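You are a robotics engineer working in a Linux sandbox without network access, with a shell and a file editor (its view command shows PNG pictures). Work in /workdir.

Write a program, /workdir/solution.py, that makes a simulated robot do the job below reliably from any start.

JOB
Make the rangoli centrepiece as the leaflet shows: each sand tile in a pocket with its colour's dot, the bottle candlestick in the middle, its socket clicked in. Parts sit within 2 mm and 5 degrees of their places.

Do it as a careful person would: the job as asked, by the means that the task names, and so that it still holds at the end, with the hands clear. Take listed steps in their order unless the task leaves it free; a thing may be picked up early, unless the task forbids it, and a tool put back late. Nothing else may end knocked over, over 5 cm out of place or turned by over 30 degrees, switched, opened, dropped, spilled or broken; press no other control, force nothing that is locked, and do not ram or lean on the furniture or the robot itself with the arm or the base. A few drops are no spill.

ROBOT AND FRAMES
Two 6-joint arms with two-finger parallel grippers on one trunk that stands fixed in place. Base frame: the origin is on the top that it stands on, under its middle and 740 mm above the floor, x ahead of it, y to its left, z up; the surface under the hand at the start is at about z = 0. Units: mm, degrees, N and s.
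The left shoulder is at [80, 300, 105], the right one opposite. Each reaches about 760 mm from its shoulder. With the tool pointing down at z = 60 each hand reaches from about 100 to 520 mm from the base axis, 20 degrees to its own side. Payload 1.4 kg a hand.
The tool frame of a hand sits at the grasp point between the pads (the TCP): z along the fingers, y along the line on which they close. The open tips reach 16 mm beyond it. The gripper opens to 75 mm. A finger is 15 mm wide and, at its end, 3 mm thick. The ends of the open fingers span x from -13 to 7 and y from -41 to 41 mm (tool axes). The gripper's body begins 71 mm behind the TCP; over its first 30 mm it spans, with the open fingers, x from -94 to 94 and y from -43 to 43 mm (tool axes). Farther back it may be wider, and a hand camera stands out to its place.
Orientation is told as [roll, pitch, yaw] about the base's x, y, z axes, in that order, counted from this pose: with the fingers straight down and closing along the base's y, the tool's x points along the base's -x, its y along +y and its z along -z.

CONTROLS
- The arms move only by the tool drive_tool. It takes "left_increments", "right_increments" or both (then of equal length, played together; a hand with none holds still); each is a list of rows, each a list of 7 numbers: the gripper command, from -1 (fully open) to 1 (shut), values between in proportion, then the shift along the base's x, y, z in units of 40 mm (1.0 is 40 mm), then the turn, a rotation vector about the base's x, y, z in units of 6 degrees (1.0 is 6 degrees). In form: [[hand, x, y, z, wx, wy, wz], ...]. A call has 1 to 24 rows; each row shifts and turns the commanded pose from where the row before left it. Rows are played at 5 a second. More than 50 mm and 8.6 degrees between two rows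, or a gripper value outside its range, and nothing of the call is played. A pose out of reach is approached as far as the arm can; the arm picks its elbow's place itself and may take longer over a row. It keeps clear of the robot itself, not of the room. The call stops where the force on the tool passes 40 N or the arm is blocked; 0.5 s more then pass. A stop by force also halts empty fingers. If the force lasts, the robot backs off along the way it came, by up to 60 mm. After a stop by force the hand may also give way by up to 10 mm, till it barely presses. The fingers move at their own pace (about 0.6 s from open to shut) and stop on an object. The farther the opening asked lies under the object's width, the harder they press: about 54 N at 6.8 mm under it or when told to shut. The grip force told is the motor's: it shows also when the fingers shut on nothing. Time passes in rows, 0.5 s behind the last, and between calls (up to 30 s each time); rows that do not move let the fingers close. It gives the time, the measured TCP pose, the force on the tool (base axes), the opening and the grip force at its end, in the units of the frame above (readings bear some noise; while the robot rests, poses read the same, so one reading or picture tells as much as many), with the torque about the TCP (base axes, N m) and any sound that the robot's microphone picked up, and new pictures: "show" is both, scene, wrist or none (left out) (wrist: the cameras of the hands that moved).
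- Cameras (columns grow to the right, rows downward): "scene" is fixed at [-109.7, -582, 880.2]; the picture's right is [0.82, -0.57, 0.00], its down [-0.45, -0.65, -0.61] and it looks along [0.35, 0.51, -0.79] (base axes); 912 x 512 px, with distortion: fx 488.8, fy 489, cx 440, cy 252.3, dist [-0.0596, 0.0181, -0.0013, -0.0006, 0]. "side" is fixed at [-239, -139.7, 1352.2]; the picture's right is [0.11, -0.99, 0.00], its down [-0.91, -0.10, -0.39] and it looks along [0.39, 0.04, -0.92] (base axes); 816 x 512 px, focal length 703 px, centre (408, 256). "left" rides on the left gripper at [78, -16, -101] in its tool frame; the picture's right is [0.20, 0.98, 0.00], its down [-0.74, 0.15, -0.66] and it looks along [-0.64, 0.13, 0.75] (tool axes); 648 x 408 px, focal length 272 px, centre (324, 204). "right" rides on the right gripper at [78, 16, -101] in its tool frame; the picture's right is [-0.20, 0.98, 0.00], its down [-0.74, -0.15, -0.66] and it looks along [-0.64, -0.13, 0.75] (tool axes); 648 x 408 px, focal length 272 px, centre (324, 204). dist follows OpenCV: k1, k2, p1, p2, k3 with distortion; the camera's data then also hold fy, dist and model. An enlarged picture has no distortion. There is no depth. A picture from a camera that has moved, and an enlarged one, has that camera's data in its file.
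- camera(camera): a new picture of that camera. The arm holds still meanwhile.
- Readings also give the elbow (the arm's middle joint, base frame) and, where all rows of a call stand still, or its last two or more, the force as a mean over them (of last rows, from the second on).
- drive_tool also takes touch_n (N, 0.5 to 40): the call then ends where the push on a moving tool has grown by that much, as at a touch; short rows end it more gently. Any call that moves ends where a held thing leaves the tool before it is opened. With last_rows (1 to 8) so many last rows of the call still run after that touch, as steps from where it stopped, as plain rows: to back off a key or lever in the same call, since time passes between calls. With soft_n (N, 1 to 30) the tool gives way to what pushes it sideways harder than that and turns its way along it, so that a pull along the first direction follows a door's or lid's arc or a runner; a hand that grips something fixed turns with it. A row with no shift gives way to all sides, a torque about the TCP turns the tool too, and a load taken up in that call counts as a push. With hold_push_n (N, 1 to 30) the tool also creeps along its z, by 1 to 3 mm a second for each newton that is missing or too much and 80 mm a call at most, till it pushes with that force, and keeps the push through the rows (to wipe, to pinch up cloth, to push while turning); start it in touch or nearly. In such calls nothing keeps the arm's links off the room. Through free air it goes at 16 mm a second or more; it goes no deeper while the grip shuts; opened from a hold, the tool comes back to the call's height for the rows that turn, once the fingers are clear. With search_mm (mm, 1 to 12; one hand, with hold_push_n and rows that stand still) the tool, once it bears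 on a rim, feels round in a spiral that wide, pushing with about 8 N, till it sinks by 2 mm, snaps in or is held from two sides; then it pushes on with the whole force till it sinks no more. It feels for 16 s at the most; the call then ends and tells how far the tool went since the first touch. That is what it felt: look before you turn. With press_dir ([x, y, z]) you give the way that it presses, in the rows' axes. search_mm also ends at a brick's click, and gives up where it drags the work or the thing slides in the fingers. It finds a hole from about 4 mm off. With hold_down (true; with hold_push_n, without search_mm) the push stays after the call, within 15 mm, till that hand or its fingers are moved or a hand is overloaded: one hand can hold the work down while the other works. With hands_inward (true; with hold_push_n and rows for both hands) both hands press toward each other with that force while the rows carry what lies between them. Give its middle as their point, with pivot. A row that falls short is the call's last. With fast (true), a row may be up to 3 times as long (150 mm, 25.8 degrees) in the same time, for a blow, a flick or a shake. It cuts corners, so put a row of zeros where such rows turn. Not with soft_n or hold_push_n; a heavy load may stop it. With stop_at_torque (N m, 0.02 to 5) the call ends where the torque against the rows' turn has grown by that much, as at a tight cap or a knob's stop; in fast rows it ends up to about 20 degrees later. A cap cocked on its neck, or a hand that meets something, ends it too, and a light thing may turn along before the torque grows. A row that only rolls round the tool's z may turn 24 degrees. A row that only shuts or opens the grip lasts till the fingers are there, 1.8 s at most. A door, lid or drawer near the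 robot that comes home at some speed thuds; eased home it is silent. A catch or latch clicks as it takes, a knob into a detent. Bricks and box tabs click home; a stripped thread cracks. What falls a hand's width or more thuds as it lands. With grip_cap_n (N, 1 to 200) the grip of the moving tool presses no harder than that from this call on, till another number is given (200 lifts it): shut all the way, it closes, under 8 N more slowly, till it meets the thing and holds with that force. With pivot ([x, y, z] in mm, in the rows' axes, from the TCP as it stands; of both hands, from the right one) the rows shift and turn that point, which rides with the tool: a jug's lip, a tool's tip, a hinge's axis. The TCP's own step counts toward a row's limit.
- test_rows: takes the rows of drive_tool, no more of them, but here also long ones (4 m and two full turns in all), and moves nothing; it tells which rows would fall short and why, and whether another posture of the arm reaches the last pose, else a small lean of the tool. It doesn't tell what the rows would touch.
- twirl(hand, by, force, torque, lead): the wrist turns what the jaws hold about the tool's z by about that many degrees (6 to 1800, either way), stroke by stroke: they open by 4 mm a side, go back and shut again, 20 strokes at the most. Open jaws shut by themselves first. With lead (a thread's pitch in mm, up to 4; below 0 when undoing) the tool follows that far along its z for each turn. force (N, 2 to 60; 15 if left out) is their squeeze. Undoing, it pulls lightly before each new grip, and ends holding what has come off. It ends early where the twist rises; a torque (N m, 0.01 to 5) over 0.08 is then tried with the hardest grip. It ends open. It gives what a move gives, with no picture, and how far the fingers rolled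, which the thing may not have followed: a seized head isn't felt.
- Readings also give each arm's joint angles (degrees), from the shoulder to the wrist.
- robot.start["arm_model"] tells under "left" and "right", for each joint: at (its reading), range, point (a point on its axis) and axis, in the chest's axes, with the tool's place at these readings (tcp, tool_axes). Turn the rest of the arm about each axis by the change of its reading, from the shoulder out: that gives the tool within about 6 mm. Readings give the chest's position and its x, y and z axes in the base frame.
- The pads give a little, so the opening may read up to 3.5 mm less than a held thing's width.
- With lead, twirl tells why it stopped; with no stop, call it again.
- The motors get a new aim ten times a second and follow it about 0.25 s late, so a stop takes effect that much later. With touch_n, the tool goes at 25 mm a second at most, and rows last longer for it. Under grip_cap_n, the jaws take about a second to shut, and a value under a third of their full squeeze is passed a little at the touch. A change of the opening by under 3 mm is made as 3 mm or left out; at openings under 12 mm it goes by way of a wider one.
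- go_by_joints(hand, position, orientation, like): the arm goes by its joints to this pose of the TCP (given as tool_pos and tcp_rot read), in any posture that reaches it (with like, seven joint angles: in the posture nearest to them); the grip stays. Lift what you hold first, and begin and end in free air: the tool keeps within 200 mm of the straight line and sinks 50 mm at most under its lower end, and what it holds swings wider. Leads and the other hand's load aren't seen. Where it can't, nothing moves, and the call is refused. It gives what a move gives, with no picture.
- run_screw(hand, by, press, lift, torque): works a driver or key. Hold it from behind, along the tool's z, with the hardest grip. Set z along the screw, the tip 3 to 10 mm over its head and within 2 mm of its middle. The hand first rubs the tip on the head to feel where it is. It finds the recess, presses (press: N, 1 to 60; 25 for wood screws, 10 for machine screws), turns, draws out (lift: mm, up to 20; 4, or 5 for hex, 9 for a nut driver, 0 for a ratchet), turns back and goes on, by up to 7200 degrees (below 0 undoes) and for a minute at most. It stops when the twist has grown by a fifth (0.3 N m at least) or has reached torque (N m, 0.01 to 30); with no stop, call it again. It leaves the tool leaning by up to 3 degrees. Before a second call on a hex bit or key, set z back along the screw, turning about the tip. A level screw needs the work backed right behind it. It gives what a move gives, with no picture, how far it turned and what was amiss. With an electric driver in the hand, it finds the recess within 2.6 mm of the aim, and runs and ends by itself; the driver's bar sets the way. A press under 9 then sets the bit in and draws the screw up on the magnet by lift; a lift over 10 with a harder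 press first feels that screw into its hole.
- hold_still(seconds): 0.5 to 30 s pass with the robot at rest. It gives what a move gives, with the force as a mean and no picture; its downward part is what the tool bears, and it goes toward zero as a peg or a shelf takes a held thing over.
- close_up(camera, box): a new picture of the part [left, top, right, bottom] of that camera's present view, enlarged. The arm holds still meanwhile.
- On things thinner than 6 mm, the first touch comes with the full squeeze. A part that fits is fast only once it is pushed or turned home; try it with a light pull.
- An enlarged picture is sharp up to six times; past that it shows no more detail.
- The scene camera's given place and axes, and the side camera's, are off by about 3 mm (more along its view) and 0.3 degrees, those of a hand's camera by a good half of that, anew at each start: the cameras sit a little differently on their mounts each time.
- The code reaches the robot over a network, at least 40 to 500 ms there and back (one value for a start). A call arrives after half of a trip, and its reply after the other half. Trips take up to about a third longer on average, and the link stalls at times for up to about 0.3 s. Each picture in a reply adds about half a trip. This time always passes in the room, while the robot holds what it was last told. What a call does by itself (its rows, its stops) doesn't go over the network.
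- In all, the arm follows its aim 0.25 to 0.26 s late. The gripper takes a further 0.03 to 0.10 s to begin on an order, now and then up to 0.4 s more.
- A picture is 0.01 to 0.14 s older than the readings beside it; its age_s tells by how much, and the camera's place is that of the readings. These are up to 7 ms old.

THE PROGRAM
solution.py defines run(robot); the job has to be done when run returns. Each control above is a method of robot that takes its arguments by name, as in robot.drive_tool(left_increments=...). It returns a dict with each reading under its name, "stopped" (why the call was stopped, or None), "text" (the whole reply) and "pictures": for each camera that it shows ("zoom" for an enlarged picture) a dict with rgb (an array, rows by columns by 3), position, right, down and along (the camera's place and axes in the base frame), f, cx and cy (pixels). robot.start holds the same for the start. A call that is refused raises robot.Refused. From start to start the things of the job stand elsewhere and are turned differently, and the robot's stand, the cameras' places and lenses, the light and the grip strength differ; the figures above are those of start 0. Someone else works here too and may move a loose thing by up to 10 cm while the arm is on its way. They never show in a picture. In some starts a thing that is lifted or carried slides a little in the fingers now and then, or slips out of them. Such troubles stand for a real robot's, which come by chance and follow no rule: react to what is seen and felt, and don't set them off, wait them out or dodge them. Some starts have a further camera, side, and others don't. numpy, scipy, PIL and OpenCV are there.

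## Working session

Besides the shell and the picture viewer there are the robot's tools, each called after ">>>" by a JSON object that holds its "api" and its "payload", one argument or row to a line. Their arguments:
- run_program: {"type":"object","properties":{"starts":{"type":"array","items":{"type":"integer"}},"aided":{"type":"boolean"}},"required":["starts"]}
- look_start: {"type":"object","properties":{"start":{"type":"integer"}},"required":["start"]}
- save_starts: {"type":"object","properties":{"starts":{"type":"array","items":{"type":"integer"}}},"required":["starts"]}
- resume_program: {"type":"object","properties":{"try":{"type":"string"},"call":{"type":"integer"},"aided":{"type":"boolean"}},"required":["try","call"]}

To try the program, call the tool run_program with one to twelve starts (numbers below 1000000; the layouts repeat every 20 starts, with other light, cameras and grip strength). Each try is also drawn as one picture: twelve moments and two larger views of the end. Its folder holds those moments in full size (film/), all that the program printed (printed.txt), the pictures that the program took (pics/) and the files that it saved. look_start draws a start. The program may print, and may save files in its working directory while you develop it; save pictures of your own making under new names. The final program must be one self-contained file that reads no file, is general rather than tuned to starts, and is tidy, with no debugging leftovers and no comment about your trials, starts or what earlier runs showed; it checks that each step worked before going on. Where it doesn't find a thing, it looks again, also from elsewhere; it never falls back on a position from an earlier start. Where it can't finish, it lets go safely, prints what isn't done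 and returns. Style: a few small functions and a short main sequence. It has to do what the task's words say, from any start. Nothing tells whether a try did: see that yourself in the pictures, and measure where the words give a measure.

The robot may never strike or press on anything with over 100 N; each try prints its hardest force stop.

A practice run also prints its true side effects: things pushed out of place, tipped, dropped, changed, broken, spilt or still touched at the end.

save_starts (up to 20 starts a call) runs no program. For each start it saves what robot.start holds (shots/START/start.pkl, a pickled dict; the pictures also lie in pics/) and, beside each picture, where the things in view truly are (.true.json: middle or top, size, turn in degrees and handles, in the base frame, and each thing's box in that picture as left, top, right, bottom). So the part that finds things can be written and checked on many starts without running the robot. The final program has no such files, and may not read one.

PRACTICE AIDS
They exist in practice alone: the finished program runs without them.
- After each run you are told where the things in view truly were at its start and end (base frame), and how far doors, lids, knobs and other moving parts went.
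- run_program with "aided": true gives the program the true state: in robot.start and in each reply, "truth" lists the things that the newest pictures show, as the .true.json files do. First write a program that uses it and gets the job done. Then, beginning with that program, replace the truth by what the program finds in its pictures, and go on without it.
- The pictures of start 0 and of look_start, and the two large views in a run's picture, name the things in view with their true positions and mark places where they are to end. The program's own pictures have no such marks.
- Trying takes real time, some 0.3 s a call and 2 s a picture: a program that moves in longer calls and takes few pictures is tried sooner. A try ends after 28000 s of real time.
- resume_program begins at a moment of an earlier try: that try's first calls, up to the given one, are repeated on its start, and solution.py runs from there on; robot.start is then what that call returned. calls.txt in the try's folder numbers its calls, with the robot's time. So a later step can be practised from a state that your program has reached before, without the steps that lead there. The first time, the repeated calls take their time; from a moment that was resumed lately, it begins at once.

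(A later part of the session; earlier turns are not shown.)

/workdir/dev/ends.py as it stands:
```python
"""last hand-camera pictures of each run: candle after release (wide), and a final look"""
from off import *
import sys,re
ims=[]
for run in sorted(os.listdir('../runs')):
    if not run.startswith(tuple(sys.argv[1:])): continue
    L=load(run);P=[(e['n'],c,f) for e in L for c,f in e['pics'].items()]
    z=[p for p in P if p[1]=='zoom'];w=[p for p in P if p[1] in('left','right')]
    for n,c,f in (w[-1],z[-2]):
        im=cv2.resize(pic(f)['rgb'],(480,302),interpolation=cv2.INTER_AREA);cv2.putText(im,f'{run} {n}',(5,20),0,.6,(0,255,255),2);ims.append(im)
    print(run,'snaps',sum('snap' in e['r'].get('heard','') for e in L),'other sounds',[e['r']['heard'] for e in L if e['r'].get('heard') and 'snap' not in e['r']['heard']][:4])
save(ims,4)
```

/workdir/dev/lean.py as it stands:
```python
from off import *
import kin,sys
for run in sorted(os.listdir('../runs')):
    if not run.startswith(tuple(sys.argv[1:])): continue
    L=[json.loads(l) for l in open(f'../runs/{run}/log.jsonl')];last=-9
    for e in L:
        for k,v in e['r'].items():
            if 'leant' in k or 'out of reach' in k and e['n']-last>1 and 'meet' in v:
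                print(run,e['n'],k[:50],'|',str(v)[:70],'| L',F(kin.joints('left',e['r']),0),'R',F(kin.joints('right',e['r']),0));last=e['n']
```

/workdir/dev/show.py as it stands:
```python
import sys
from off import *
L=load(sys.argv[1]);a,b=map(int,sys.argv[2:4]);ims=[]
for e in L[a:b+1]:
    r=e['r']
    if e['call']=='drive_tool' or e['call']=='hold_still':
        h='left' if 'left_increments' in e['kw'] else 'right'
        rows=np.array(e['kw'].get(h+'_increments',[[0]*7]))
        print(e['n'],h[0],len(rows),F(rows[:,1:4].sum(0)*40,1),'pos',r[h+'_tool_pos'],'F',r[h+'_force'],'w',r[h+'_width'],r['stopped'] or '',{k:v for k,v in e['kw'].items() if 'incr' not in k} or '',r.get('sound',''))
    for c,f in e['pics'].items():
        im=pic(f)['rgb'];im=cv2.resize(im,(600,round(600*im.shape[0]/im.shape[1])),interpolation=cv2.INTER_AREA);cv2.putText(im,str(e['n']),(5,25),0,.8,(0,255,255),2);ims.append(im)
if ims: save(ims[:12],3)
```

```bash
cd /workdir/dev; cat > seats.py <<'E'
import os,re,sys,numpy as np
want=sys.argv[1]
for run in sorted(os.listdir('../runs')):
    f=f'../runs/{run}/notes.txt'
    if not os.path.exists(f) or not run.startswith(tuple(sys.argv[2:])): continue
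    kind=None;out=[]
    for line in open(f):
        m=re.match(r'\[(\d+)\] MOVE (.*?) (left|right) .*-> (\w+)',line)
        if m: kind=m[2];last='';n=0;continue
        if kind!=want: continue
        if ' bottle [' in line: bot=line.split('bottle')[1].strip()
        if ' step ' in line or ' down ' in line: last=line.split(None,2)[2].strip();n+=1
        if ' seat ' in line: print(run,n,last,'| seat',line.split('seat')[1].strip(),'| b',bot[:13])
E
for k in ring dish candle socket; do echo $k; python seats.py $k 027; done; echo ring old; python seats.py ring 026
```

```text
ring
027_start2000 9 [-0.25, -0.58, -0.09, 0.0, -0.14, 0.13] [1.9, 1.6, 1.4] -0.4 | seat [0.48, -1.29, -0.27, 1.96, 0.86, 0.01] 0.81 True | b [-0.19, -0.75
027_start2001 9 [0.64, -0.33, 1.49, -0.42, 0.18, -0.22] [2.2, 1.0, 0.7] 0.1 | seat [-0.01, 0.46, -0.16, -0.81, 0.79, 0.03] 0.78 True | b [-0.71, -0.15
027_start2002 9 [0.41, 0.19, 1.39, -0.08, 0.28, -0.41] [0.5, 1.3, 2.2] 0.2 | seat [1.07, 0.32, 0.02, -0.32, 2.21, -0.13] 0.84 True | b [0.25, 0.15, 
027_start2004 9 [-0.17, -0.26, 0.91, -0.37, 0.2, 0.24] [1.5, 1.8, 1.2] 0.2 | seat [0.06, -1.02, -0.32, -0.25, 0.86, -0.12] 0.85 True | b [-0.6, -0.97,
027_start2005 9 [-0.25, -0.36, 1.84, -0.38, 0.47, 0.05] [2.2, 2.7, 0.8] 0.2 | seat [-0.66, -0.52, -0.37, -0.28, -0.18, -0.06] 0.87 True | b [-0.61, -0.43
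027_start2006 10 [0.14, -0.34, 0.0, 0.19, 0.02, -0.21] [1.5, 3.1, 1.7] 0.1 | seat [-0.73, 0.32, 0.03, -1.64, -2.44, -0.01] 0.81 True | b [-0.22, -0.18
027_start2007 9 [-0.37, 0.09, 0.57, 0.06, 0.47, -0.01] [2.2, -0.2, 0.4] -0.4 | seat [0.93, -0.04, -0.17, 1.53, 1.71, -0.2] 0.88 True | b [0.32, 0.65, 
027_start2008 9 [-0.06, -0.15, -0.16, 0.03, 0.06, 0.05] [0.8, 1.8, 2.1] -0.6 | seat [0.9, -0.26, -0.08, 1.14, 2.68, 0.09] 0.75 True | b [0.1, 0.26, 0
027_start2009 9 [-0.07, -0.12, 1.79, 0.24, 0.03, -0.25] [-0.9, 0.8, 2.3] 0.6 | seat [0.18, -0.91, -0.32, 0.48, 0.76, 0.08] 0.84 True | b [-0.32, -0.64
027_start2010 11 [-0.33, 1.93, 2.18, 1.22, 0.08, 0.26] [-1.3, -0.2, 6.2] 6.6 | seat [1.01, 0.28, 0.19, -1.06, 0.22, -0.02] 0.97 True | b [0.04, 1.51, 
027_start2011 9 [-0.06, 0.25, 1.19, 0.24, 0.06, -0.12] [-0.1, 0.8, 2.1] 0.0 | seat [0.66, -0.67, 0.0, 0.65, 0.34, 0.02] 0.94 True | b [-0.03, -0.75
027_start30 9 [0.18, 0.5, 1.63, 0.17, -0.0, -0.22] [0.2, -0.6, 0.7] 1.1 | seat [1.04, 0.04, 0.3, 0.7, 0.42, 0.01] 0.97 True | b [-0.52, -1.4,
dish
027_start2000 5 [0.02, -0.16, 0.22, -0.04, 0.01, -0.09] [0.9, 1.3, 1.7] -0.4 | seat [0.52, -0.84, 0.01, 0.04, -0.1, -0.04] 0.84 True | b [0.24, -0.62,
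027_start2001 5 [-0.44, -0.42, 0.1, -0.22, 0.34, -0.02] [0.6, 2.2, 1.2] -0.2 | seat [0.45, 0.01, 0.09, 0.04, 0.02, -0.05] 0.81 True | b [0.06, 0.42, 
027_start2002 5 [-0.65, -0.37, 1.48, -0.04, 0.32, 0.04] [2.4, 0.9, 2.8] -1.2 | seat [0.54, 0.32, 0.1, 0.05, 0.05, 0.0] 0.72 True | b [0.54, 0.65, 
027_start2004 5 [-0.5, 0.09, 0.95, -0.3, 0.32, 0.32] [1.5, 1.4, 0.9] -0.8 | seat [0.4, -0.58, 0.06, 0.08, -0.05, -0.04] 0.83 True | b [0.03, -0.23,
027_start2005 5 [0.09, 0.19, 1.25, -0.05, -0.03, 0.12] [-2.1, -1.7, -2.7] 1.2 | seat [0.45, 0.25, 0.1, 0.02, -0.04, -0.09] 0.82 True | b [0.89, 0.02, 
027_start2006 5 [-0.46, -0.43, 0.77, -0.25, 0.02, 0.14] [1.9, -0.3, 0.5] -0.0 | seat [0.1, 0.0, -0.07, 0.08, -0.05, -0.03] 0.83 True | b [0.36, 0.62, 
027_start2007 5 [-0.25, 0.1, 1.32, -0.08, 0.41, -0.05] [1.5, 0.5, 1.1] -1.1 | seat [0.96, 0.87, 0.23, -0.09, 0.07, 0.05] 0.8 True | b [0.62, 0.23, 
027_start2008 5 [-0.0, -0.18, 1.39, -0.11, 0.45, -0.01] [1.1, 0.2, 1.9] -0.6 | seat [1.18, 0.24, 0.2, -0.01, 0.09, 0.08] 0.82 True | b [0.73, 0.96, 
027_start2009 5 [-0.16, 0.43, 1.43, -0.05, 0.29, -0.02] [2.5, 1.8, 1.5] 1.3 | seat [0.5, -0.31, 0.12, 0.04, -0.04, 0.01] 0.8 True | b [0.65, -0.3, 
027_start2010 5 [-0.15, 0.22, 1.8, -0.01, 0.34, -0.13] [0.4, 0.6, 0.8] 0.2 | seat [0.01, 1.67, 0.14, -0.47, -0.28, 0.06] 0.66 True | b [0.81, -0.26,
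027_start2011 5 [-0.86, -0.79, 0.66, -0.11, 0.19, 0.24] [1.2, 1.3, 1.9] -0.2 | seat [-0.05, 0.08, -0.02, -0.05, -0.38, -0.0] 0.8 True | b [1.53, -0.61,
027_start30 5 [0.01, 0.37, 1.82, -0.04, 0.28, -0.1] [1.7, 0.9, 1.8] -0.4 | seat [0.81, -0.58, 0.16, 0.02, -0.01, -0.06] 0.83 True | b [0.89, -0.34,
candle
027_start2000 5 [-0.58, 0.04, 0.38, -0.19, 0.08, 0.33] [1.9, 1.6, 2.1] -0.5 | seat [-0.97, -1.36, -1.42, -1.24, 1.25, -0.15] 0.88 False | b [1.14, 0.02, 
027_start2001 7 [0.35, -0.49, 1.09, -0.11, -0.07, -0.27] [-0.1, 0.4, 1.3] 0.3 | seat [-0.66, 0.09, -1.46, -1.22, 1.44, 0.18] 0.77 False | b [1.25, 0.37, 
027_start2002 4 [-0.35, -0.81, 0.72, -0.26, 0.46, -0.04] [1.6, 2.2, 1.8] -2.5 | seat [-0.4, -0.03, -1.66, -0.88, 1.3, 0.08] 0.7 False | b [1.12, 0.27, 
027_start2004 5 [-0.47, -0.39, 0.45, -0.13, 0.18, 0.32] [0.3, 1.6, 2.1] -0.0 | seat [-0.35, -1.22, -2.05, -1.15, 1.19, 0.33] 0.79 False | b [0.97, -0.65,
027_start2005 4 [-0.48, -0.06, 1.48, -0.07, 0.16, -0.04] [2.3, 2.2, 2.6] -1.4 | seat [0.02, -0.65, -2.08, -1.01, 1.43, 0.15] 0.9 False | b [1.72, -0.12,
027_start2006 5 [-0.91, -0.22, 0.85, -0.37, 0.49, 0.06] [1.5, 0.8, 1.7] 0.7 | seat [-1.2, -1.19, -1.95, -1.37, 1.46, -0.44] 0.83 False | b [0.39, 0.99, 
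027_start2007 5 [-0.87, -0.29, 1.19, -0.17, 0.14, 0.26] [1.5, 0.4, 1.9] -0.1 | seat [-0.5, 0.74, -2.3, -0.31, 1.8, 0.07] 0.86 False | b [0.98, 0.47, 
027_start2008 5 [-0.25, -0.1, 0.06, 0.01, 0.49, -0.05] [0.2, 1.0, 1.6] -1.1 | seat [-0.32, -0.24, -1.5, -0.33, 1.04, -0.06] 0.8 False | b [0.86, -0.14,
027_start2009 5 [-0.25, -0.58, 0.4, 0.17, 0.16, -0.21] [1.6, 1.5, 2.4] 0.5 | seat [-0.7, -1.21, -2.0, -0.69, 1.52, -0.1] 0.8 False | b [1.34, -0.22,
027_start2010 5 [0.01, -0.19, 1.27, 0.05, 0.43, 0.12] [0.3, 0.7, 1.1] 1.0 | seat [-0.12, 0.19, -0.17, 0.38, -0.4, -0.0] 0.69 False | b [0.97, -0.11,
027_start2011 5 [-0.6, -0.27, 0.56, -0.28, 0.13, -0.33] [-0.5, 1.6, 2.6] -0.6 | seat [-0.33, -0.74, -1.69, -1.05, 1.13, 0.23] 0.73 False | b [2.19, -0.32,
027_start30 5 [-1.07, -0.5, 0.23, 0.1, 0.21, -0.24] [0.0, 1.1, 0.8] 0.2 | seat [-1.0, -0.32, -1.15, -0.91, 0.88, -0.03] 0.9 False | b [1.91, -0.65,
socket
027_start2000 6 [0.27, 1.0, -0.91, 1.12, -0.88, 0.23] [0.6, 0.8, 13.3] 4.3 snap | seat [0.85, -0.28, -0.72, -0.49, 0.48, 0.15] 0.84 True | b [0.4, -0.37, 
027_start2001 7 [0.16, 0.02, -1.19, 0.95, -0.78, -0.37] [-1.1, -1.8, 14.6] 5.4 snap | seat [0.34, 0.7, -0.74, -0.58, 0.57, 0.1] 0.84 True | b [-0.09, 0.82,
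027_start2002 10 [0.53, 1.23, -1.5, 1.36, -1.69, 0.49] [-3.2, -2.4, 14.8] 11.3 snap | seat [0.55, 0.55, -0.11, -0.72, 0.58, 0.03] 0.79 True | b [2.38, -0.05,
027_start2004 7 [0.53, 1.25, -1.71, 0.83, -0.85, 0.53] [-0.3, -1.6, 14.6] 5.7 snap | seat [0.52, -0.07, -0.75, -0.62, 0.48, 0.1] 0.85 True | b [-0.08, -0.58
027_start2005 11 [2.34, 2.69, -1.99, 2.59, -2.44, -0.23] [-1.9, -1.1, 15.2] 12.5 snap | seat [0.63, -0.31, -0.2, -0.58, 0.71, -0.03] 0.7 True | b [1.42, -1.26,
027_start2006 9 [1.28, 1.89, -2.84, 1.51, -1.58, 0.24] [-2.4, -2.3, 15.2] 9.1 snap | seat [0.6, 0.46, -0.32, -0.52, 0.45, -0.04] 0.83 True | b [0.28, 0.14, 
027_start2007 8 [1.01, 0.56, -1.7, 0.37, -1.55, 0.45] [-1.9, -0.6, 17.4] 7.1 snap | seat [1.08, 0.71, -0.53, -0.11, 0.62, 0.06] 0.86 True | b [0.82, 1.12, 
027_start2008 7 [0.92, 0.36, -2.53, 0.39, -1.11, -0.36] [-1.6, -0.7, 16.2] 4.2 snap | seat [1.07, 0.26, -0.74, -0.19, 0.75, -0.08] 0.79 True | b [0.46, 0.39, 
027_start2009 7 [1.11, 1.2, -1.16, 1.05, -1.02, 0.02] [0.9, 0.0, 15.9] 5.8 snap | seat [0.9, -0.15, -0.63, -0.39, 0.72, -0.08] 0.82 True | b [0.77, -0.42,
027_start2010 7 [0.37, 1.04, -1.83, 1.2, -0.45, 0.07] [-1.7, 0.3, 16.9] 5.1 snap | seat [1.06, -0.12, -0.59, -0.2, 0.54, -0.0] 0.79 True | b [0.54, 0.04, 
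027_start2011 7 [0.42, 0.63, -1.45, 0.88, -0.79, 0.24] [-1.2, -0.9, 16.6] 5.7 snap | seat [0.81, 0.44, -0.39, -0.41, 0.44, 0.0] 0.86 True | b [0.69, 0.73, 
027_start30 6 [-0.61, 0.96, -1.28, 1.02, 0.23, 0.3] [-1.5, -1.3, 12.2] 4.5 snap | seat [0.98, 0.27, -0.52, -0.7, 0.55, 0.16] 0.84 True | b [0.52, -0.36,
ring old
026_start1012 1 [-0.21, -0.97, -1.42, 0.09, 0.26, -0.29] [2.0, 1.7, 6.3] | seat [0.31, 0.15, -0.1, 0.3, 1.24, 0.04] 0.74 True | b [-0.17, 0.33,
026_start1036 1 [0.18, -0.24, -0.77, 0.27, 0.13, -0.02] [1.6, 2.3, 4.3] | seat [0.54, -0.94, -0.24, 2.04, 1.68, 0.08] 0.82 True | b [-0.24, -0.48
026_start1045 1 [-0.7, -0.25, -1.06, 0.79, 0.23, 0.21] [1.3, 1.5, 8.0] | seat [0.68, -0.73, -0.32, 0.56, 0.95, -0.05] 0.82 True | b [-0.04, -0.45
026_start1047 1 [-0.39, 0.6, -1.0, 0.48, -0.32, 0.02] [0.7, 0.8, 11.9] | seat [-0.02, 0.02, -0.21, 1.51, 0.37, -0.14] 0.93 True | b [-0.23, 0.41,
026_start1058 1 [0.78, -0.68, -0.59, 0.41, -0.29, -0.26] [0.7, 2.4, 10.6] | seat [0.07, -0.55, -0.25, -0.03, 0.37, 0.02] 0.85 True | b [-0.33, -0.18
026_start1062 1 [-0.26, -0.43, -0.06, 0.37, -0.18, -0.11] [0.4, -0.2, 10.0] | seat [0.36, 0.13, -0.11, 0.1, 0.3, -0.04] 0.88 True | b [0.47, 0.02, 
026_start1065 1 [0.55, 0.15, -0.61, 0.18, -0.0, 0.16] [1.5, 1.7, 6.4] | seat [0.19, -0.81, -0.48, 0.06, 0.53, -0.05] 0.87 True | b [-0.4, -0.88,
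026_start1079 1 [-0.22, -0.58, -1.72, 0.25, -0.22, -0.05] [0.9, 1.1, 8.6] | seat [-0.24, -0.69, -0.4, 0.15, 0.19, 0.05] 0.85 True | b [-0.37, -0.51
026_start1098 1 [0.12, -0.18, -1.66, 0.08, -0.17, -0.01] [-0.2, -0.9, 6.2] | seat [0.51, -0.43, -0.15, -0.16, 0.66, 0.09] 0.87 True | b [0.04, -0.79,
026_start22 1 [-0.49, 0.11, -0.95, -0.02, 0.03, 0.02] [1.6, 0.8, 6.4] | seat [0.39, -0.34, -0.35, 0.08, 0.27, 0.01] 0.81 True | b [0.14, -0.23,
026_start28 1 [-0.11, -0.3, -1.61, 0.13, 0.04, -0.12] [1.4, 1.1, 12.0] | seat [0.39, -0.62, -0.2, 0.32, 0.9, -0.01] 0.76 True | b [0.07, -0.41,
026_start30 3 [0.76, 2.62, 0.1, 1.25, -0.04, 0.02] [0.1, -0.8, 5.2] | seat [1.83, -0.8, 0.19, 1.19, 0.17, 0.04] 0.93 True | b [-0.26, -1.19
```

```bash
cd /workdir/dev; python ends.py 027; python lean.py 027; for s in 30 2009 2010 2011; do echo == $s; grep -B9 -A3 "TROUBLE" ../runs/027_start$s/notes.txt | cut -c1-150; done | head -190
```

```text
027_start2000 snaps 1 other sounds []
027_start2001 snaps 1 other sounds []
027_start2002 snaps 1 other sounds []
027_start2004 snaps 1 other sounds []
027_start2005 snaps 1 other sounds []
027_start2006 snaps 1 other sounds []
027_start2007 snaps 1 other sounds []
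027_start2008 snaps 1 other sounds []
027_start2009 snaps 1 other sounds []
027_start2010 snaps 1 other sounds []
027_start2011 snaps 1 other sounds []
027_start30 snaps 1 other sounds []
== 30
[66] cal 17 1.5 [1.5, 1.8, 2.2, 11.5]
[66] slate [273.99, -110.45, 20.0, 0.0, 0.0, 36.2]
[95] cal 27 6.2 [15.3, 23.2, 50.1, 65.1]
[95] TROUBLE the slate has not stood still 
[162] cal 17 1.5 [0.8, 0.8, 0.9, 1.2]
[162] slate [217.09, -72.01, 20.0, 0.0, 0.0, 36.25]
[187] cal 27 1.5 [1.2, 1.4, 1.5, 3.3]
--
[504]  slate [0.08, 0.32, 0.35, -0.07, -0.01, 0.05]
[507]  over [0.13, 0.39, 8.65, 0.09, 0.1, -0.04]
[508]  down [1.8, 0.69, 3.62, -0.19, -0.99, -0.09] [-3.4, 0.6, 12.6]
[509]  down [2.31, -0.06, 3.2, -0.3, -1.5, 0.04] [-3.5, 2.2, 14.3]
[513]  held [0.07, 0.02, -0.08, -0.08, 0.08, -0.0] 0.64
[514]  slate [-0.3, 0.1, 0.32, -0.07, -0.06, -0.07]
[517]  over [0.08, -0.4, 9.37, -0.12, -0.1, -0.2]
[518]  down [3.33, 0.13, 3.98, -0.28, -1.14, 0.21] [-2.9, 4.5, 11.0]
[519]  down [3.07, -0.61, 2.97, -0.32, -1.69, 0.3] [-2.9, 2.2, 13.2]
[522] TROUBLE the white diamond does not go into its place 
[525]  held [0.15, 0.04, -0.21, -0.09, 0.47, -0.7] 0.74
[526]  over [0.19, 0.53, 6.26, 0.35, 0.13, 0.03]
[527]  down [1.18, 0.28, -0.21, -0.13, -0.13, 0.04] [0.4, -3.8, 7.0]
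== 2009
[123]  width 28.5
[126]  held [0.14, -0.6, 0.31, 0.16, 0.14, -0.25] 0.82
[127]  slate [-0.1, -0.07, -0.25, -0.04, 0.17, 0.05]
[135]  over [-0.37, 0.88, 8.59, -0.06, -0.05, -0.02]
[136]  down [-0.07, -0.21, -0.95, -0.17, 0.05, -0.04] [0.4, -2.0, 5.2]
[136]  down [-0.07, -0.21, -0.95, -0.17, 0.05, -0.04] [0.4, -2.0, 5.2]
[141]  seat [-0.22, -0.15, 0.58, -0.04, -0.06, -0.12] 0.86 True
[141] MOVE red petal left [342, 289, 6] -> home [366, -99, 14] 5.7 5 [-5, -2, 127, 33, -4, -13] [-56, 53, 45, 69, -15, -57]
[144] gone red petal [342, 289, 6]
[144] TROUBLE something has been moved 
[144] MOVE red petal left [380, 224, 6] -> home [267, -168, 14] 5.9 6 [-19, 4, 123, 27, -14, -31] [-65, 47, 58, 55, 24, 48]
[147]  at [0.21, 0.68, 0.03, 0.02, -0.13, 0.36] 0.9
[151]  grasp [0.46, 0.29, 0.44, 0.15, 0.07, 0.2]
--
[405]  at [-0.77, 0.27, 0.32, 0.23, 0.05, -0.51] 0.92
[408]  grasp [0.45, 0.6, 0.05, 0.17, -0.14, 0.06]
[409]  width 19.5
[413]  held [0.63, -0.62, 0.12, 0.51, -0.3, -0.28] 1.0
[414]  slate [0.66, 0.34, -0.38, 0.07, -0.11, 0.07]
[423]  over [0.34, 0.27, 9.26, -0.18, 0.02, 0.09]
[424]  down [0.53, 1.05, -0.52, -0.08, -0.07, 0.02] [0.7, -5.7, 4.7]
[424]  down [0.53, 1.05, -0.52, -0.08, -0.07, 0.02] [0.7, -5.7, 4.7]
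[429]  seat [-0.3, -0.85, 6.47, -3.34, 5.04, -0.24] 0.95 True
[429] TROUBLE the white diamond does not sit right 
[435]  seat [0.47, -0.2, 2.6, 0.25, 0.28, 0.11] 1.0 True
[435] MOVE bottle right [405, -395, 6] -> home [297, -105, 14] 2.7 5 [-17, 11, 89, 64, 2, 1] [38, -1, 99, 65, 3, 6]
[438]  at [-0.35, -0.23, 0.02, 0.02, 0.23, -0.83] 0.83
== 2010
[125]  width 28.6
[128]  held [0.53, 0.63, 0.36, 0.35, 0.23, -0.3] 0.99
[129]  slate [2.28, 0.69, -0.32, 0.12, -0.1, 0.19]
[136]  over [-0.34, 0.56, 9.39, 0.12, 0.08, 0.21]
[137]  down [-0.14, 0.71, -0.57, -0.12, -0.09, 0.2] [3.0, -5.4, 7.3]
[137]  down [-0.14, 0.71, -0.57, -0.12, -0.09, 0.2] [3.0, -5.4, 7.3]
[142]  seat [0.7, 0.56, 0.91, -0.27, 0.55, -0.42] 0.98 True
[142] MOVE red petal left [456, 11, 0] -> home [266, -42, 14] 4.9 12 [-43, 52, 52, 73, 0, 105] [-63, 38, 71, 67, 1, 24]
[144] gone white diamond [528, -20, 6]
[144] TROUBLE something has been moved 
[144] search ['white diamond'] [528, -20, 6]
[149] SLATE MOVED [-6.97, -9.97, -8.36, -0.08, -0.28, -0.26]
[149] search ['white diamond'] [507, -4, 6]
[151] search ['white diamond'] [681, -61, 6]
[154] search ['white diamond'] [467, 209, 6]
[158] MOVE red petal right [456, 11, 0] -> home [331, -150, 14] 5.3 5 [36, 48, 59, 56, 2, 2] [29, 7, 117, 48, 17, 52]
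[163]  at [2.06, -2.57, -1.28, -0.03, -0.09, 0.39] 0.91
[168]  grasp [-0.23, 0.39, -0.46, 0.32, 0.08, 0.04]
[169]  width 28.6
[172]  held [-0.72, 0.48, -0.83, 0.12, -0.35, 0.26] 0.82
[173]  slate [8.58, 9.42, -0.13, 0.04, -0.17, 0.16]
[173] SLATE MOVED [8.58, 9.42, -0.13, 0.04, -0.17, 0.16]
[173] TROUBLE the slate has been moved 
[176]  held [-0.05, -0.01, 0.04, 0.12, -0.01, -0.02] 0.91
[177]  over [0.42, -1.17, 5.47, 0.09, 0.12, -0.01]
[178]  down [0.39, -0.95, -0.75, 0.1, 0.12, -0.07] [2.3, 0.9, 10.5]
--
[405]  slate [-1.66, 0.6, -0.03, 0.05, 0.02, -0.07]
[409]  over [-0.07, -0.29, 8.94, -0.12, 0.05, -0.03]
[410]  down [0.16, -2.99, 3.76, -1.12, -0.01, -0.22] [-1.9, 4.6, 15.0]
[411]  down [0.28, -3.39, 3.41, -1.71, -0.2, -0.19] [-1.4, 4.9, 15.0]
[414]  held [0.09, -0.0, -0.12, -0.09, 0.11, -0.08] 0.67
[415]  slate [-1.65, 0.63, -0.1, 0.06, -0.02, -0.1]
[421]  over [0.02, -0.26, 8.5, -0.01, -0.08, 0.02]
[422]  down [-0.02, -2.91, 4.04, -0.72, 0.03, -0.08] [-1.8, 5.3, 12.0]
[423]  down [0.09, -3.19, 3.67, -1.45, 0.23, -0.13] [-1.7, 3.0, 15.0]
[425] TROUBLE the white diamond does not go into its place 
[428]  held [0.06, -0.05, -0.1, -0.26, 0.19, 0.06] 0.67
[429]  over [0.01, 1.28, 6.65, 0.24, -0.16, -0.02]
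[430]  down [-1.19, 0.12, -0.9, -0.32, 0.18, -0.06] [1.3, 1.4, 8.0]
--
[443]  width 19.6
[446]  held [-1.07, 0.15, -0.49, -0.82, -0.67, -0.63] 0.82
[447]  slate [-0.78, 0.94, -0.26, -0.03, 0.06, 0.26]
[451]  over [-0.29, -0.51, 8.75, -0.3, -0.09, -0.15]
[452]  down [-0.5, -0.63, -0.16, -0.58, -0.03, -0.15] [3.7, -4.2, 6.6]
[452]  down [-0.5, -0.63, -0.16, -0.58, -0.03, -0.15] [3.7, -4.2, 6.6]
[457]  seat [-0.61, -0.38, 0.73, 0.66, -0.07, -0.07] 0.96 True
[457] MOVE white diamond right [539, -165, 6] -> home [332, -189, 14] 16.6 34 [15, 31, 92, 27, 7, 9] [17, -13, 141, 22, -9, -15]
[462]  at [1.36, -1.03, 0.59, 0.01, -0.0, -0.2] 0.28
[462] TROUBLE the white diamond is not where it was 
[462] search ['white diamond'] [539, -165, 6]
[464] search ['white diamond'] [516, -133, 6]
[467] search ['white diamond'] [470, -196, 6]
== 2011
[460]  step [0.13, 0.18, 0.56, 0.11, -0.16, 0.1] [0.6, 2.3, 3.9] 1.7 
[461]  step [0.04, 0.49, 0.02, 0.39, -0.3, 0.18] [0.6, 1.5, 9.0] 3.1 
[462]  step [0.59, 0.66, -0.71, 0.67, -0.58, 0.15] [-1.3, -0.9, 14.6] 4.4 
[463]  step [0.42, 0.63, -1.45, 0.88, -0.79, 0.24] [-1.2, -0.9, 16.6] 5.7 snap
[468]  seat [0.81, 0.44, -0.39, -0.41, 0.44, 0.0] 0.86 True
[468] MOVE dish right [243, -473, 6] -> home [229, -96, 168] 5.2 5 [-41, -8, 135, 39, 13, 33] [49, -8, 98, 73, 2, 5]
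[472]  at [0.73, -0.62, 0.94, -0.15, -0.03, 0.16] 0.87
[474]  grasp [-0.44, 0.2, 0.33, -0.02, 0.06, -0.21]
[475]  width 0.0
[477] TROUBLE the fingers missed the dish 
[477] search ['dish'] [244, -473, 7]
[479] MOVE dish right [196, -439, 6] -> home [229, -96, 168] 5.5 6 [-56, -26, 148, 43, -22, -53] [47, -16, 106, 65, -5, -11]
[482]  at [0.71, -0.53, 0.99, -0.1, -0.05, -0.12] 0.81
```

View /workdir/v/a.png

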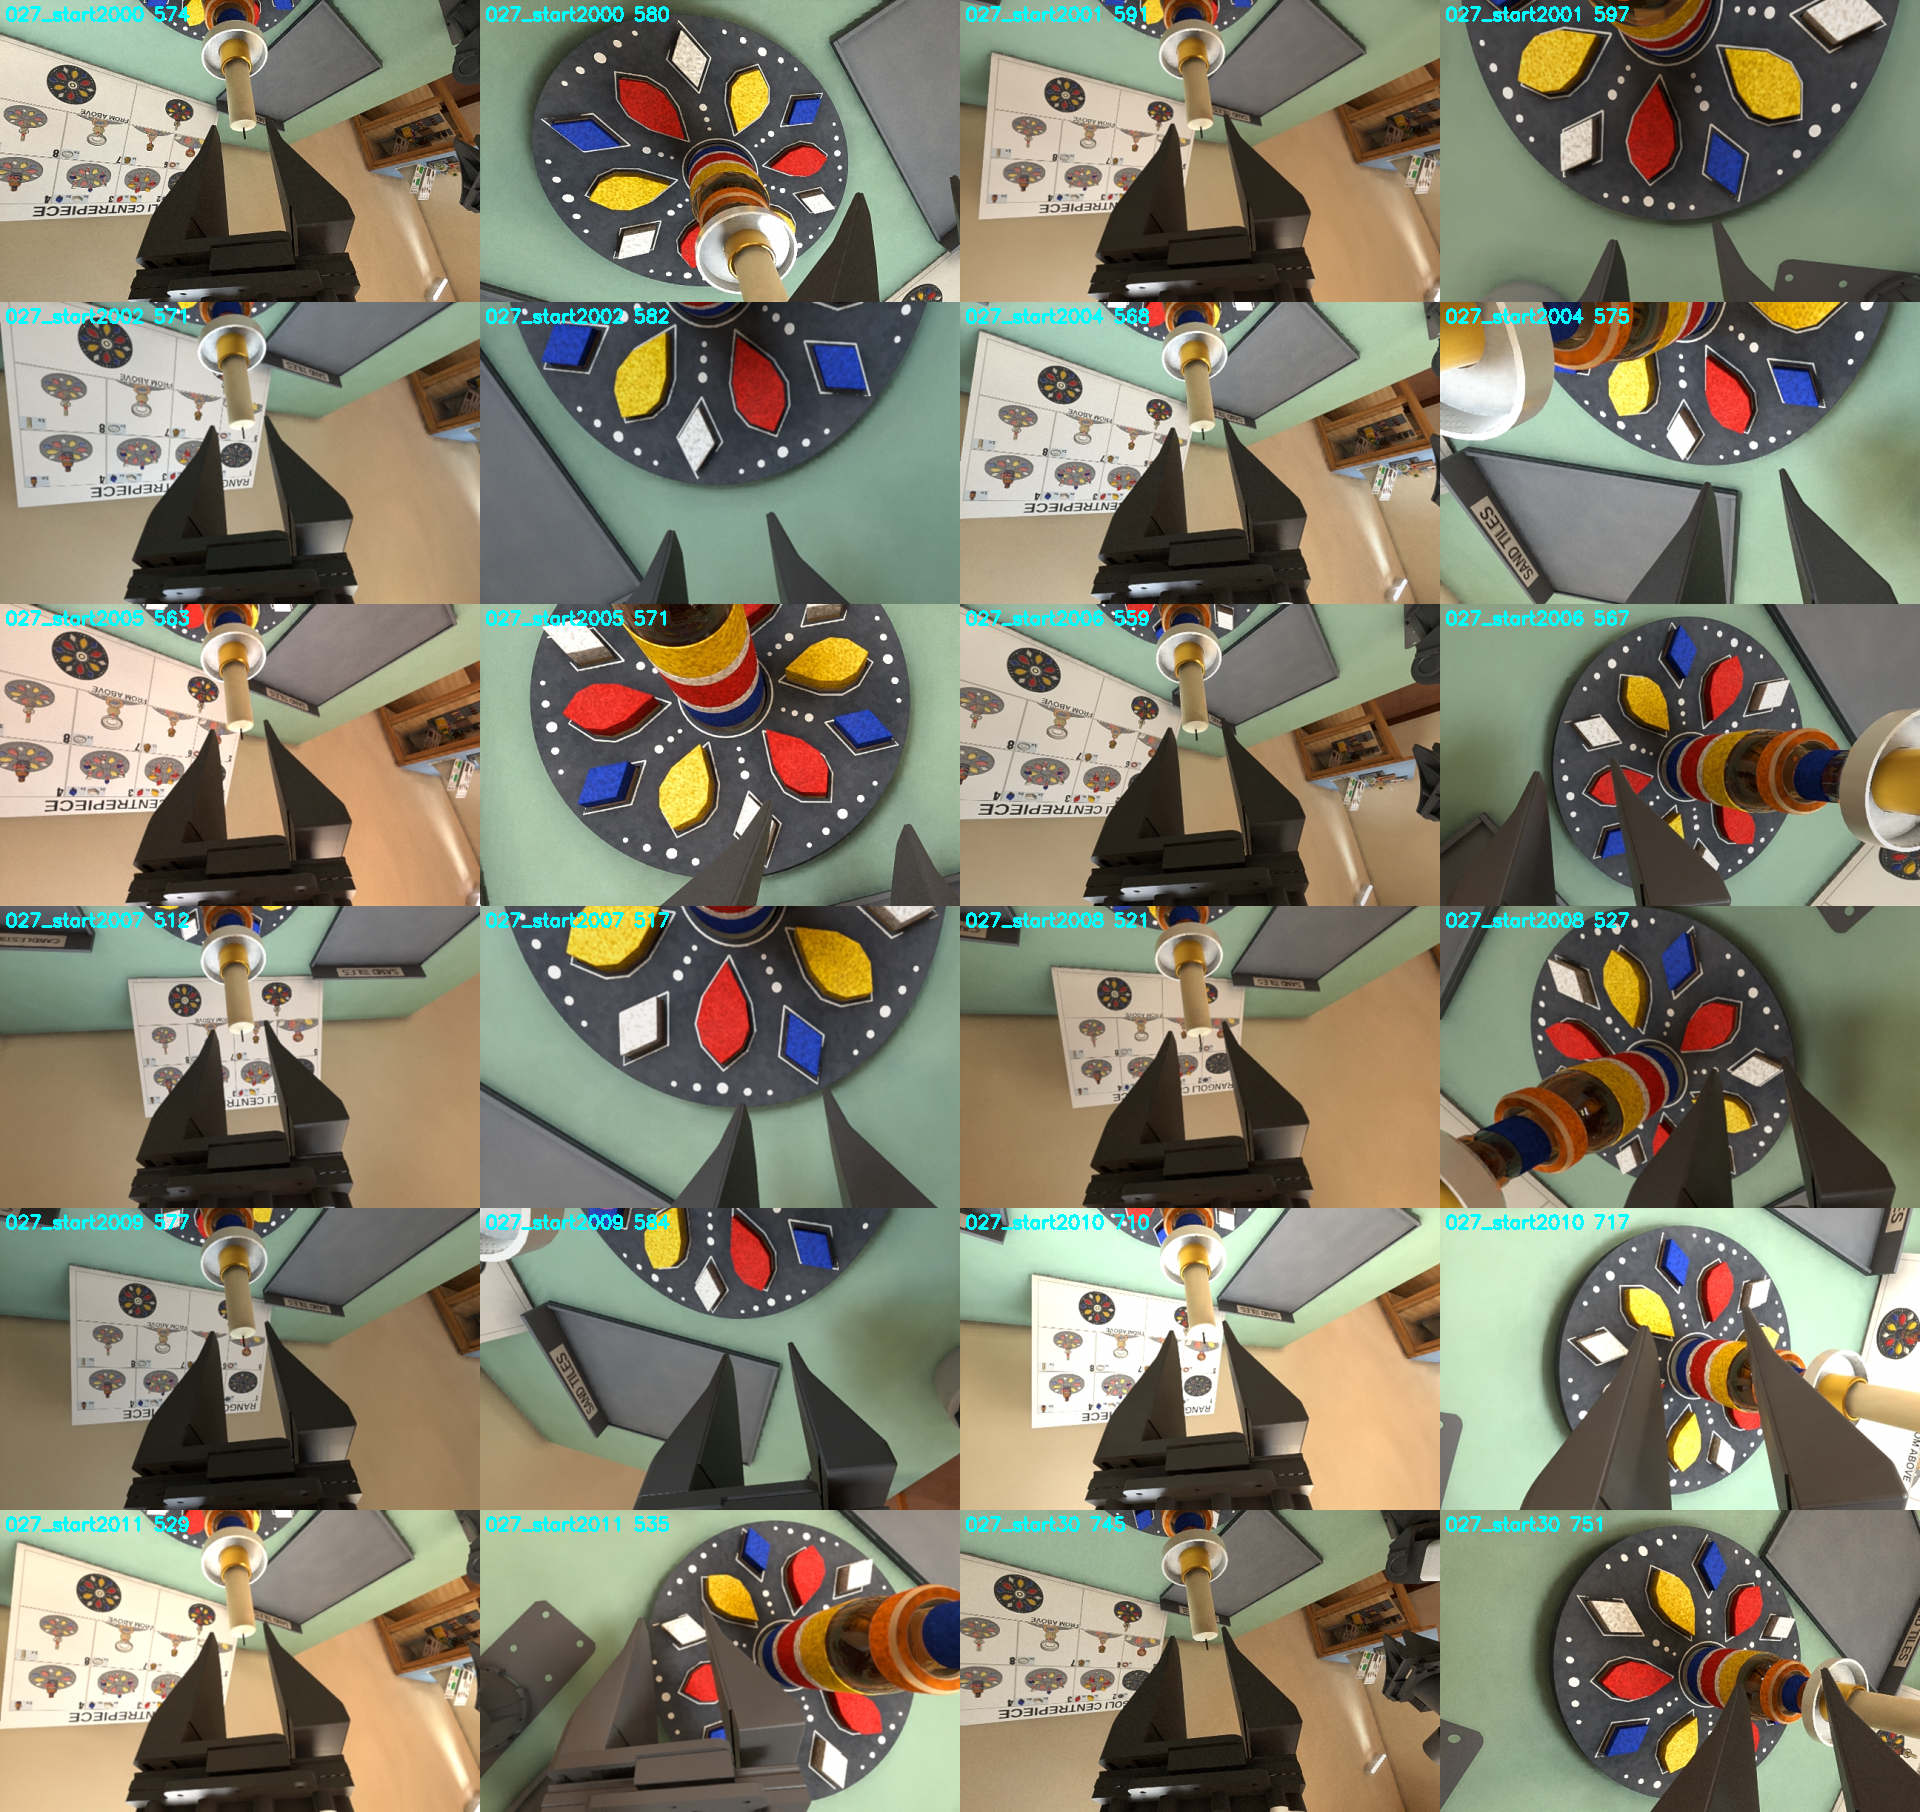

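```bash
cd /workdir/dev; python - <<'E'
import os,re,numpy as np,collections
D=collections.defaultdict(list)
for run in sorted(os.listdir('../runs')):
    f=f'../runs/{run}/notes.txt'
    if not os.path.exists(f) or run[:3] not in('026','027'): continue
    for line in open(f):
        m=re.match(r'\[(\d+)\] MOVE (.*?) (left|right) .*-> (\w+)',line)
        if m: kind=m[2].split()[-1];continue
        m=re.match(r'\[(\d+)\]  seat (\[.*?\]) (\S+)',line)
        if m: v=eval(m[2]);D[kind].append([np.hypot(*v[:2]),v[2],np.hypot(*v[3:5]),float(m[3])])
for k,v in D.items():
    v=np.array(v);print(k,len(v),'xy',np.percentile(v[:,0],[50,95,100]).round(1),'z',np.percentile(v[:,1],[0,5,50,95,100]).round(1),'tilt',np.sort(v[:,2])[-4:].round(1),'share',np.sort(v[:,3])[:3])
E
grep -B14 -A22 "does not go into" ../runs/027_start2010/notes.txt | cut -c1-170 | head -60;  grep -B22 "does not go into" ../runs/027_start30/notes.txt | grep -A4 MOVE | cut -c1-170
```

```text
petal 144 xy [0.6 1.2 1.6] z [-0.4 -0.3  0.3  0.9  1.7] tilt [1.4 1.4 1.4 2.2] share [0.86 0.88 0.89]
diamond 145 xy [0.6 1.  1.6] z [-1.1 -0.4  0.   0.8  6.5] tilt [1.7 2.  2.6 6. ] share [0.72 0.77 0.79]
bottle 24 xy [0.6 0.9 1. ] z [-1.4 -1.1 -0.5  0.   0.1] tilt [0.7 0.8 0.9 0.9] share [0.74 0.77 0.78]
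ring 24 xy [0.9 1.3 2. ] z [-0.5 -0.4 -0.2  0.2  0.3] tilt [2.3 2.6 2.9 2.9] share [0.74 0.75 0.76]
socket 24 xy [0.9 1.1 1.3] z [-0.9 -0.8 -0.5 -0.1  0. ] tilt [0.9 0.9 1.1 1.1] share [0.7  0.76 0.78]
dish 23 xy [0.8 1.4 1.7] z [-0.1 -0.   0.1  0.2  0.3] tilt [0.1 0.2 0.4 0.5] share [0.66 0.71 0.72]
candle 23 xy [0.8 1.7 2. ] z [-2.4 -2.3 -1.7 -0.2 -0.1] tilt [1.8 1.9 2.  2.1] share [0.66 0.69 0.7 ]
[395]  slate [-1.6, 0.71, 0.03, 0.05, -0.02, -0.09]
[399]  over [0.09, 0.2, 8.91, -0.1, -0.21, -0.11]
[400]  down [0.02, -2.96, 3.57, -1.02, -0.02, -0.37] [-2.2, 5.8, 13.6]
[401]  down [0.15, -3.52, 3.15, -1.52, -0.04, -0.46] [-1.2, 5.3, 15.2]
[404]  held [0.07, 0.04, -0.13, -0.23, -0.01, -0.02] 0.66
[405]  slate [-1.66, 0.6, -0.03, 0.05, 0.02, -0.07]
[409]  over [-0.07, -0.29, 8.94, -0.12, 0.05, -0.03]
[410]  down [0.16, -2.99, 3.76, -1.12, -0.01, -0.22] [-1.9, 4.6, 15.0]
[411]  down [0.28, -3.39, 3.41, -1.71, -0.2, -0.19] [-1.4, 4.9, 15.0]
[414]  held [0.09, -0.0, -0.12, -0.09, 0.11, -0.08] 0.67
[415]  slate [-1.65, 0.63, -0.1, 0.06, -0.02, -0.1]
[421]  over [0.02, -0.26, 8.5, -0.01, -0.08, 0.02]
[422]  down [-0.02, -2.91, 4.04, -0.72, 0.03, -0.08] [-1.8, 5.3, 12.0]
[423]  down [0.09, -3.19, 3.67, -1.45, 0.23, -0.13] [-1.7, 3.0, 15.0]
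[425] TROUBLE the white diamond does not go into its place 
[428]  held [0.06, -0.05, -0.1, -0.26, 0.19, 0.06] 0.67
[429]  over [0.01, 1.28, 6.65, 0.24, -0.16, -0.02]
[430]  down [-1.19, 0.12, -0.9, -0.32, 0.18, -0.06] [1.3, 1.4, 8.0]
[430]  down [-1.19, 0.12, -0.9, -0.32, 0.18, -0.06] [1.3, 1.4, 8.0]
[435]  at [1.19, -0.07, 0.57, -0.19, -0.05, -0.05] 0.79
[435] MOVE white diamond left [361, 30, 1] -> home [314, -25, 14] 4.6 21 [-39, 37, 78, 62, 0, -57] [-48, 34, 79, 64, 0, -80]
[438]  at [-2.61, -3.38, -0.96, 0.33, 0.07, -0.45] 0.91
[442]  grasp [0.18, 0.14, 0.33, 0.16, -0.04, 0.03]
[443]  width 19.6
[446]  held [-1.07, 0.15, -0.49, -0.82, -0.67, -0.63] 0.82
[447]  slate [-0.78, 0.94, -0.26, -0.03, 0.06, 0.26]
[451]  over [-0.29, -0.51, 8.75, -0.3, -0.09, -0.15]
[452]  down [-0.5, -0.63, -0.16, -0.58, -0.03, -0.15] [3.7, -4.2, 6.6]
[452]  down [-0.5, -0.63, -0.16, -0.58, -0.03, -0.15] [3.7, -4.2, 6.6]
[457]  seat [-0.61, -0.38, 0.73, 0.66, -0.07, -0.07] 0.96 True
[457] MOVE white diamond right [539, -165, 6] -> home [332, -189, 14] 16.6 34 [15, 31, 92, 27, 7, 9] [17, -13, 141, 22, -9, -15]
[462]  at [1.36, -1.03, 0.59, 0.01, -0.0, -0.2] 0.28
[462] TROUBLE the white diamond is not where it was 
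[462] search ['white diamond'] [539, -165, 6]
[464] search ['white diamond'] [516, -133, 6]
[467] search ['white diamond'] [470, -196, 6]
[470] search ['white diamond'] [76, -658, 0]
```

```bash
cd /workdir/dev; sed -n '/^\[38[0-9]\] MOVE/,/^\[401\]/p' ../runs/027_start2010/notes.txt | cut -c1-170; grep -B40 "does not go into" ../runs/027_start30/notes.txt | grep -A6 MOVE | cut -c1-170; sed -n '/^\[457\] MOVE/,/MOVE bottle/p' ../runs/027_start2010/notes.txt | cut -c1-170 | head -70; python show.py 027_start2010 384 405 >/dev/null
```

```text
[435] MOVE blue diamond right [317, 103, 6] -> home [179, -159, 14] 5.1 22 [56, 52, 50, 72, -2, -18] [47, -16, 138, 52, 3, 12]
[441]  at [-0.3, -0.74, -1.58, -0.04, -0.02, -1.82] 0.89
[445]  grasp [0.11, -0.2, -0.0, 0.02, -0.07, 0.08]
[446]  width 19.4
[449]  held [0.17, 0.49, 0.51, -0.24, -0.04, 0.05] 0.84
[450]  slate [0.86, 0.58, 0.38, 0.1, -0.09, -0.07]
[456]  over [0.37, -0.05, 8.88, 0.14, 0.04, 0.06]
--
[462] MOVE white diamond left [473, 229, 6] -> home [273, -149, 14] 10.0 16 [-12, 13, 115, 13, 1, 3] [-72, 35, 79, 37, -25, -41]
[466]  at [-2.82, -0.32, 0.54, -0.07, -0.2, -2.19] 0.85
[473]  grasp [-0.51, -0.1, -0.03, -0.09, -0.07, 0.02]
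[474]  width 19.4
[478]  held [-0.2, -0.19, -0.43, -1.01, -0.79, -0.69] 0.7
[479]  slate [-0.23, -0.02, 0.11, -0.01, 0.0, -0.07]
[486]  over [-0.43, -0.42, 9.53, 0.25, -0.08, 0.04]
[457] MOVE white diamond right [539, -165, 6] -> home [332, -189, 14] 16.6 34 [15, 31, 92, 27, 7, 9] [17, -13, 141, 22, -9, -15]
[462]  at [1.36, -1.03, 0.59, 0.01, -0.0, -0.2] 0.28
[462] TROUBLE the white diamond is not where it was 
[462] search ['white diamond'] [539, -165, 6]
[464] search ['white diamond'] [516, -133, 6]
[467] search ['white diamond'] [470, -196, 6]
[470] search ['white diamond'] [76, -658, 0]
[474] search ['white diamond'] [518, 118, 0]
[479] search ['white diamond'] [512, 204, 0]
[482] MOVE white diamond left [434, 291, 6] -> home [181, -122, 14] 5.0 12 [-1, 33, 83, 61, 0, -26] [-71, 36, 75, 65, 1, -104]
[486]  at [-0.8, 0.43, 0.62, 0.09, -0.02, 0.34] 0.97
[491]  grasp [0.01, -0.69, 0.15, 0.17, 0.05, -0.05]
[492]  width 19.6
[496]  held [0.2, -0.6, -0.2, 0.38, -0.19, -0.16] 0.82
[497]  slate [-1.67, 1.01, -0.53, 0.0, 0.02, 0.22]
[502]  over [0.11, -0.31, 9.21, 0.02, 0.15, 0.13]
[503]  down [-0.84, 0.01, -1.12, -0.11, 0.17, 0.03] [2.0, -4.3, 7.5]
[503]  down [-0.84, 0.01, -1.12, -0.11, 0.17, 0.03] [2.0, -4.3, 7.5]
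[508]  seat [-0.22, -0.67, 0.53, -1.02, -0.4, -0.06] 0.93 True
[508] MOVE white diamond left [183, 254, 0] -> aside [152, 164, 0] 22.9 29 [-14, -7, 137, 57, 3, -16] [-67, 0, 130, 57, -3, 21]
[512]  at [-1.12, -0.01, 0.68, 0.0, 0.03, -0.45] 0.77
[516]  grasp [-0.51, 0.11, -0.38, -0.06, -0.1, -0.06]
[517]  width 38.6
[520]  held [-0.77, -0.6, 0.4, 0.21, 0.03, 0.31] 0.89
[521]  over [-0.42, -0.29, 6.45, 0.13, 0.28, -0.32]
[522]  down [-0.38, -0.34, -1.14, 0.23, 0.27, -0.22] [0.1, -2.2, 10.7]
[522]  down [-0.38, -0.34, -1.14, 0.23, 0.27, -0.22] [0.1, -2.2, 10.7]
[527]  at [-0.41, 0.26, -0.04, 0.09, 0.03, 0.11] 0.87
[527] MOVE white diamond right [152, 164, 0] -> home [332, -189, 14] 5.2 13 [76, 50, 54, 71, 7, 39] [19, 8, 115, 53, 8, 42]
[533]  at [-0.11, -1.33, 0.12, 0.0, -0.1, -0.75] 0.73
[540]  grasp [0.1, -0.26, 0.32, -0.23, -0.02, -0.11]
[541]  width 19.6
[544]  held [1.78, 0.15, -0.12, 1.02, -0.76, 0.96] 0.91
[545]  slate [0.31, -0.14, -0.2, -0.02, -0.13, -0.01]
[548]  over [0.11, -0.08, 9.22, 0.04, 0.02, 0.11]
[549]  down [-0.29, -0.15, -0.76, 0.01, 0.24, 0.19] [2.8, 1.7, 12.3]
[549]  down [-0.29, -0.15, -0.76, 0.01, 0.24, 0.19] [2.8, 1.7, 12.3]
[554]  seat [-0.6, 0.39, 0.42, -0.59, -0.06, 0.37] 0.99 True
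[554] MOVE bottle right [388, -353, 6] -> home [275, -112, 14] 2.7 5 [-10, 5, 96, 63, 3, 5] [39, -5, 104, 65, 2, 4]
```

```bash
cd /workdir/dev; grep -B30 "does not go into" ../runs/027_start2010/notes.txt | grep -A9 MOVE | tail -11| cut -c1-170; python show.py 027_start2010 372 405 | tail -22
```

```text
[374] MOVE white diamond left [472, 229, 6] -> home [314, -25, 14] 8.1 16 [-12, 13, 116, 13, 2, 5] [-49, 15, 111, 22, 20, 32]
[377]  at [-1.69, -0.57, 1.02, -0.08, -0.16, -0.28] 0.84
[382]  grasp [0.12, 0.3, 0.18, 0.28, -0.01, 0.08]
[383]  width 19.3
[386]  held [0.38, -0.16, 0.16, -0.62, 0.1, 0.44] 0.74
[387]  slate [-0.78, 1.31, -0.54, 0.08, 0.06, 0.06]
[389]  over [-0.16, 0.46, 8.9, 0.32, 0.07, 0.09]
[390]  down [-0.62, -2.37, 3.84, -0.6, 0.23, 0.14] [-2.8, 7.7, 17.9]
[391]  down [-0.72, -3.09, 3.34, -1.32, 0.35, 0.03] [-3.2, 6.7, 19.8]
[394]  held [0.1, 0.15, -0.16, -0.52, -0.57, -0.16] 0.65
378 l 4 [7.8, -5.5, -19.8] pos [462.1, 212.2, 49.5] F [-2.5, 1.9, 0.3] w 34.2   
379 l 3 [0.7, 0.8, 1.1] pos [462.5, 213.0, 49.4] F [2.4, -0.5, -0.3] w 34.2   
380 l 3 [0.4, 0.3, 1.2] pos [464.1, 213.1, 51.9] F [-0.5, -0.7, -0.9] w 34.2   
381 l 4 [6.6, -2.0, -12.2] pos [469.2, 211.8, 40.3] F [-0.8, 0.0, 1.0] w 34.2   
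382 l 3 [1.0, -0.5, -0.4] pos [470.8, 211.3, 39.9] F [2.8, 0.8, -0.4] w 34.2   
383 l 2 [0.0, 0.0, 0.0] pos [470.3, 211.0, 39.5] F [-1.4, 0.8, -0.1] w 19.3   
384 l 6 [0.0, 0.0, 18.0] pos [470.2, 211.0, 55.7] F [0.3, -1.0, -2.1] w 19.3   
385 l 19 [-163.0, -251.4, 16.9] pos [308.2, -38.8, 75.1] F [-0.9, 0.9, 1.4] w 19.3   
388 l 4 [-1.4, -0.4, -12.8] pos [306.5, -38.9, 62.3] F [0.0, -0.7, 0.9] w 19.3   
389 l 3 [0.2, -0.3, -5.0] pos [306.6, -38.9, 57.2] F [0.0, -0.8, 1.1] w 19.3   
390 l 7 [0.0, 0.0, -12.9] pos [306.0, -41.3, 52.2] F [-2.8, 7.7, 17.9] w 19.3   
391 l 3 [0.4, 1.7, -2.5] pos [306.0, -41.6, 51.7] F [-3.2, 6.7, 19.8] w 19.3   
392 l 4 [0.0, 0.0, 14.0] pos [305.7, -39.1, 54.6] F [1.0, 0.4, -0.7] w 19.3   
393 l 4 [2.1, -1.3, 18.2] pos [308.2, -40.4, 72.0] F [-0.1, 0.5, -1.8] w 19.3   
396 l 3 [-2.0, 0.1, -9.2] pos [306.4, -39.9, 64.8] F [-0.6, 1.3, -0.1] w 19.3   
397 l 3 [-0.1, -0.3, -1.4] pos [306.2, -40.0, 62.1] F [-0.5, 2.3, -1.0] w 19.3   
398 l 3 [-0.0, -0.4, -4.3] pos [306.8, -40.2, 58.6] F [-0.6, 0.1, 0.5] w 19.3   
399 l 3 [-0.4, -0.1, -0.6] pos [306.2, -40.1, 57.7] F [0.7, 0.0, 0.6] w 19.3   
400 l 7 [0.0, 0.0, -12.9] pos [306.1, -42.8, 52.4] F [-2.2, 5.8, 13.6] w 19.3   
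401 l 3 [-0.0, 2.1, -2.5] pos [306.2, -43.1, 52.0] F [-1.2, 5.3, 15.2] w 19.3   
402 l 4 [0.0, 0.0, 14.0] pos [304.5, -39.4, 55.6] F [0.6, 0.5, -1.9] w 19.3   
403 l 4 [3.3, -1.5, 17.0] pos [309.3, -41.6, 73.0] F [1.3, 0.1, -1.3] w 19.3   
```

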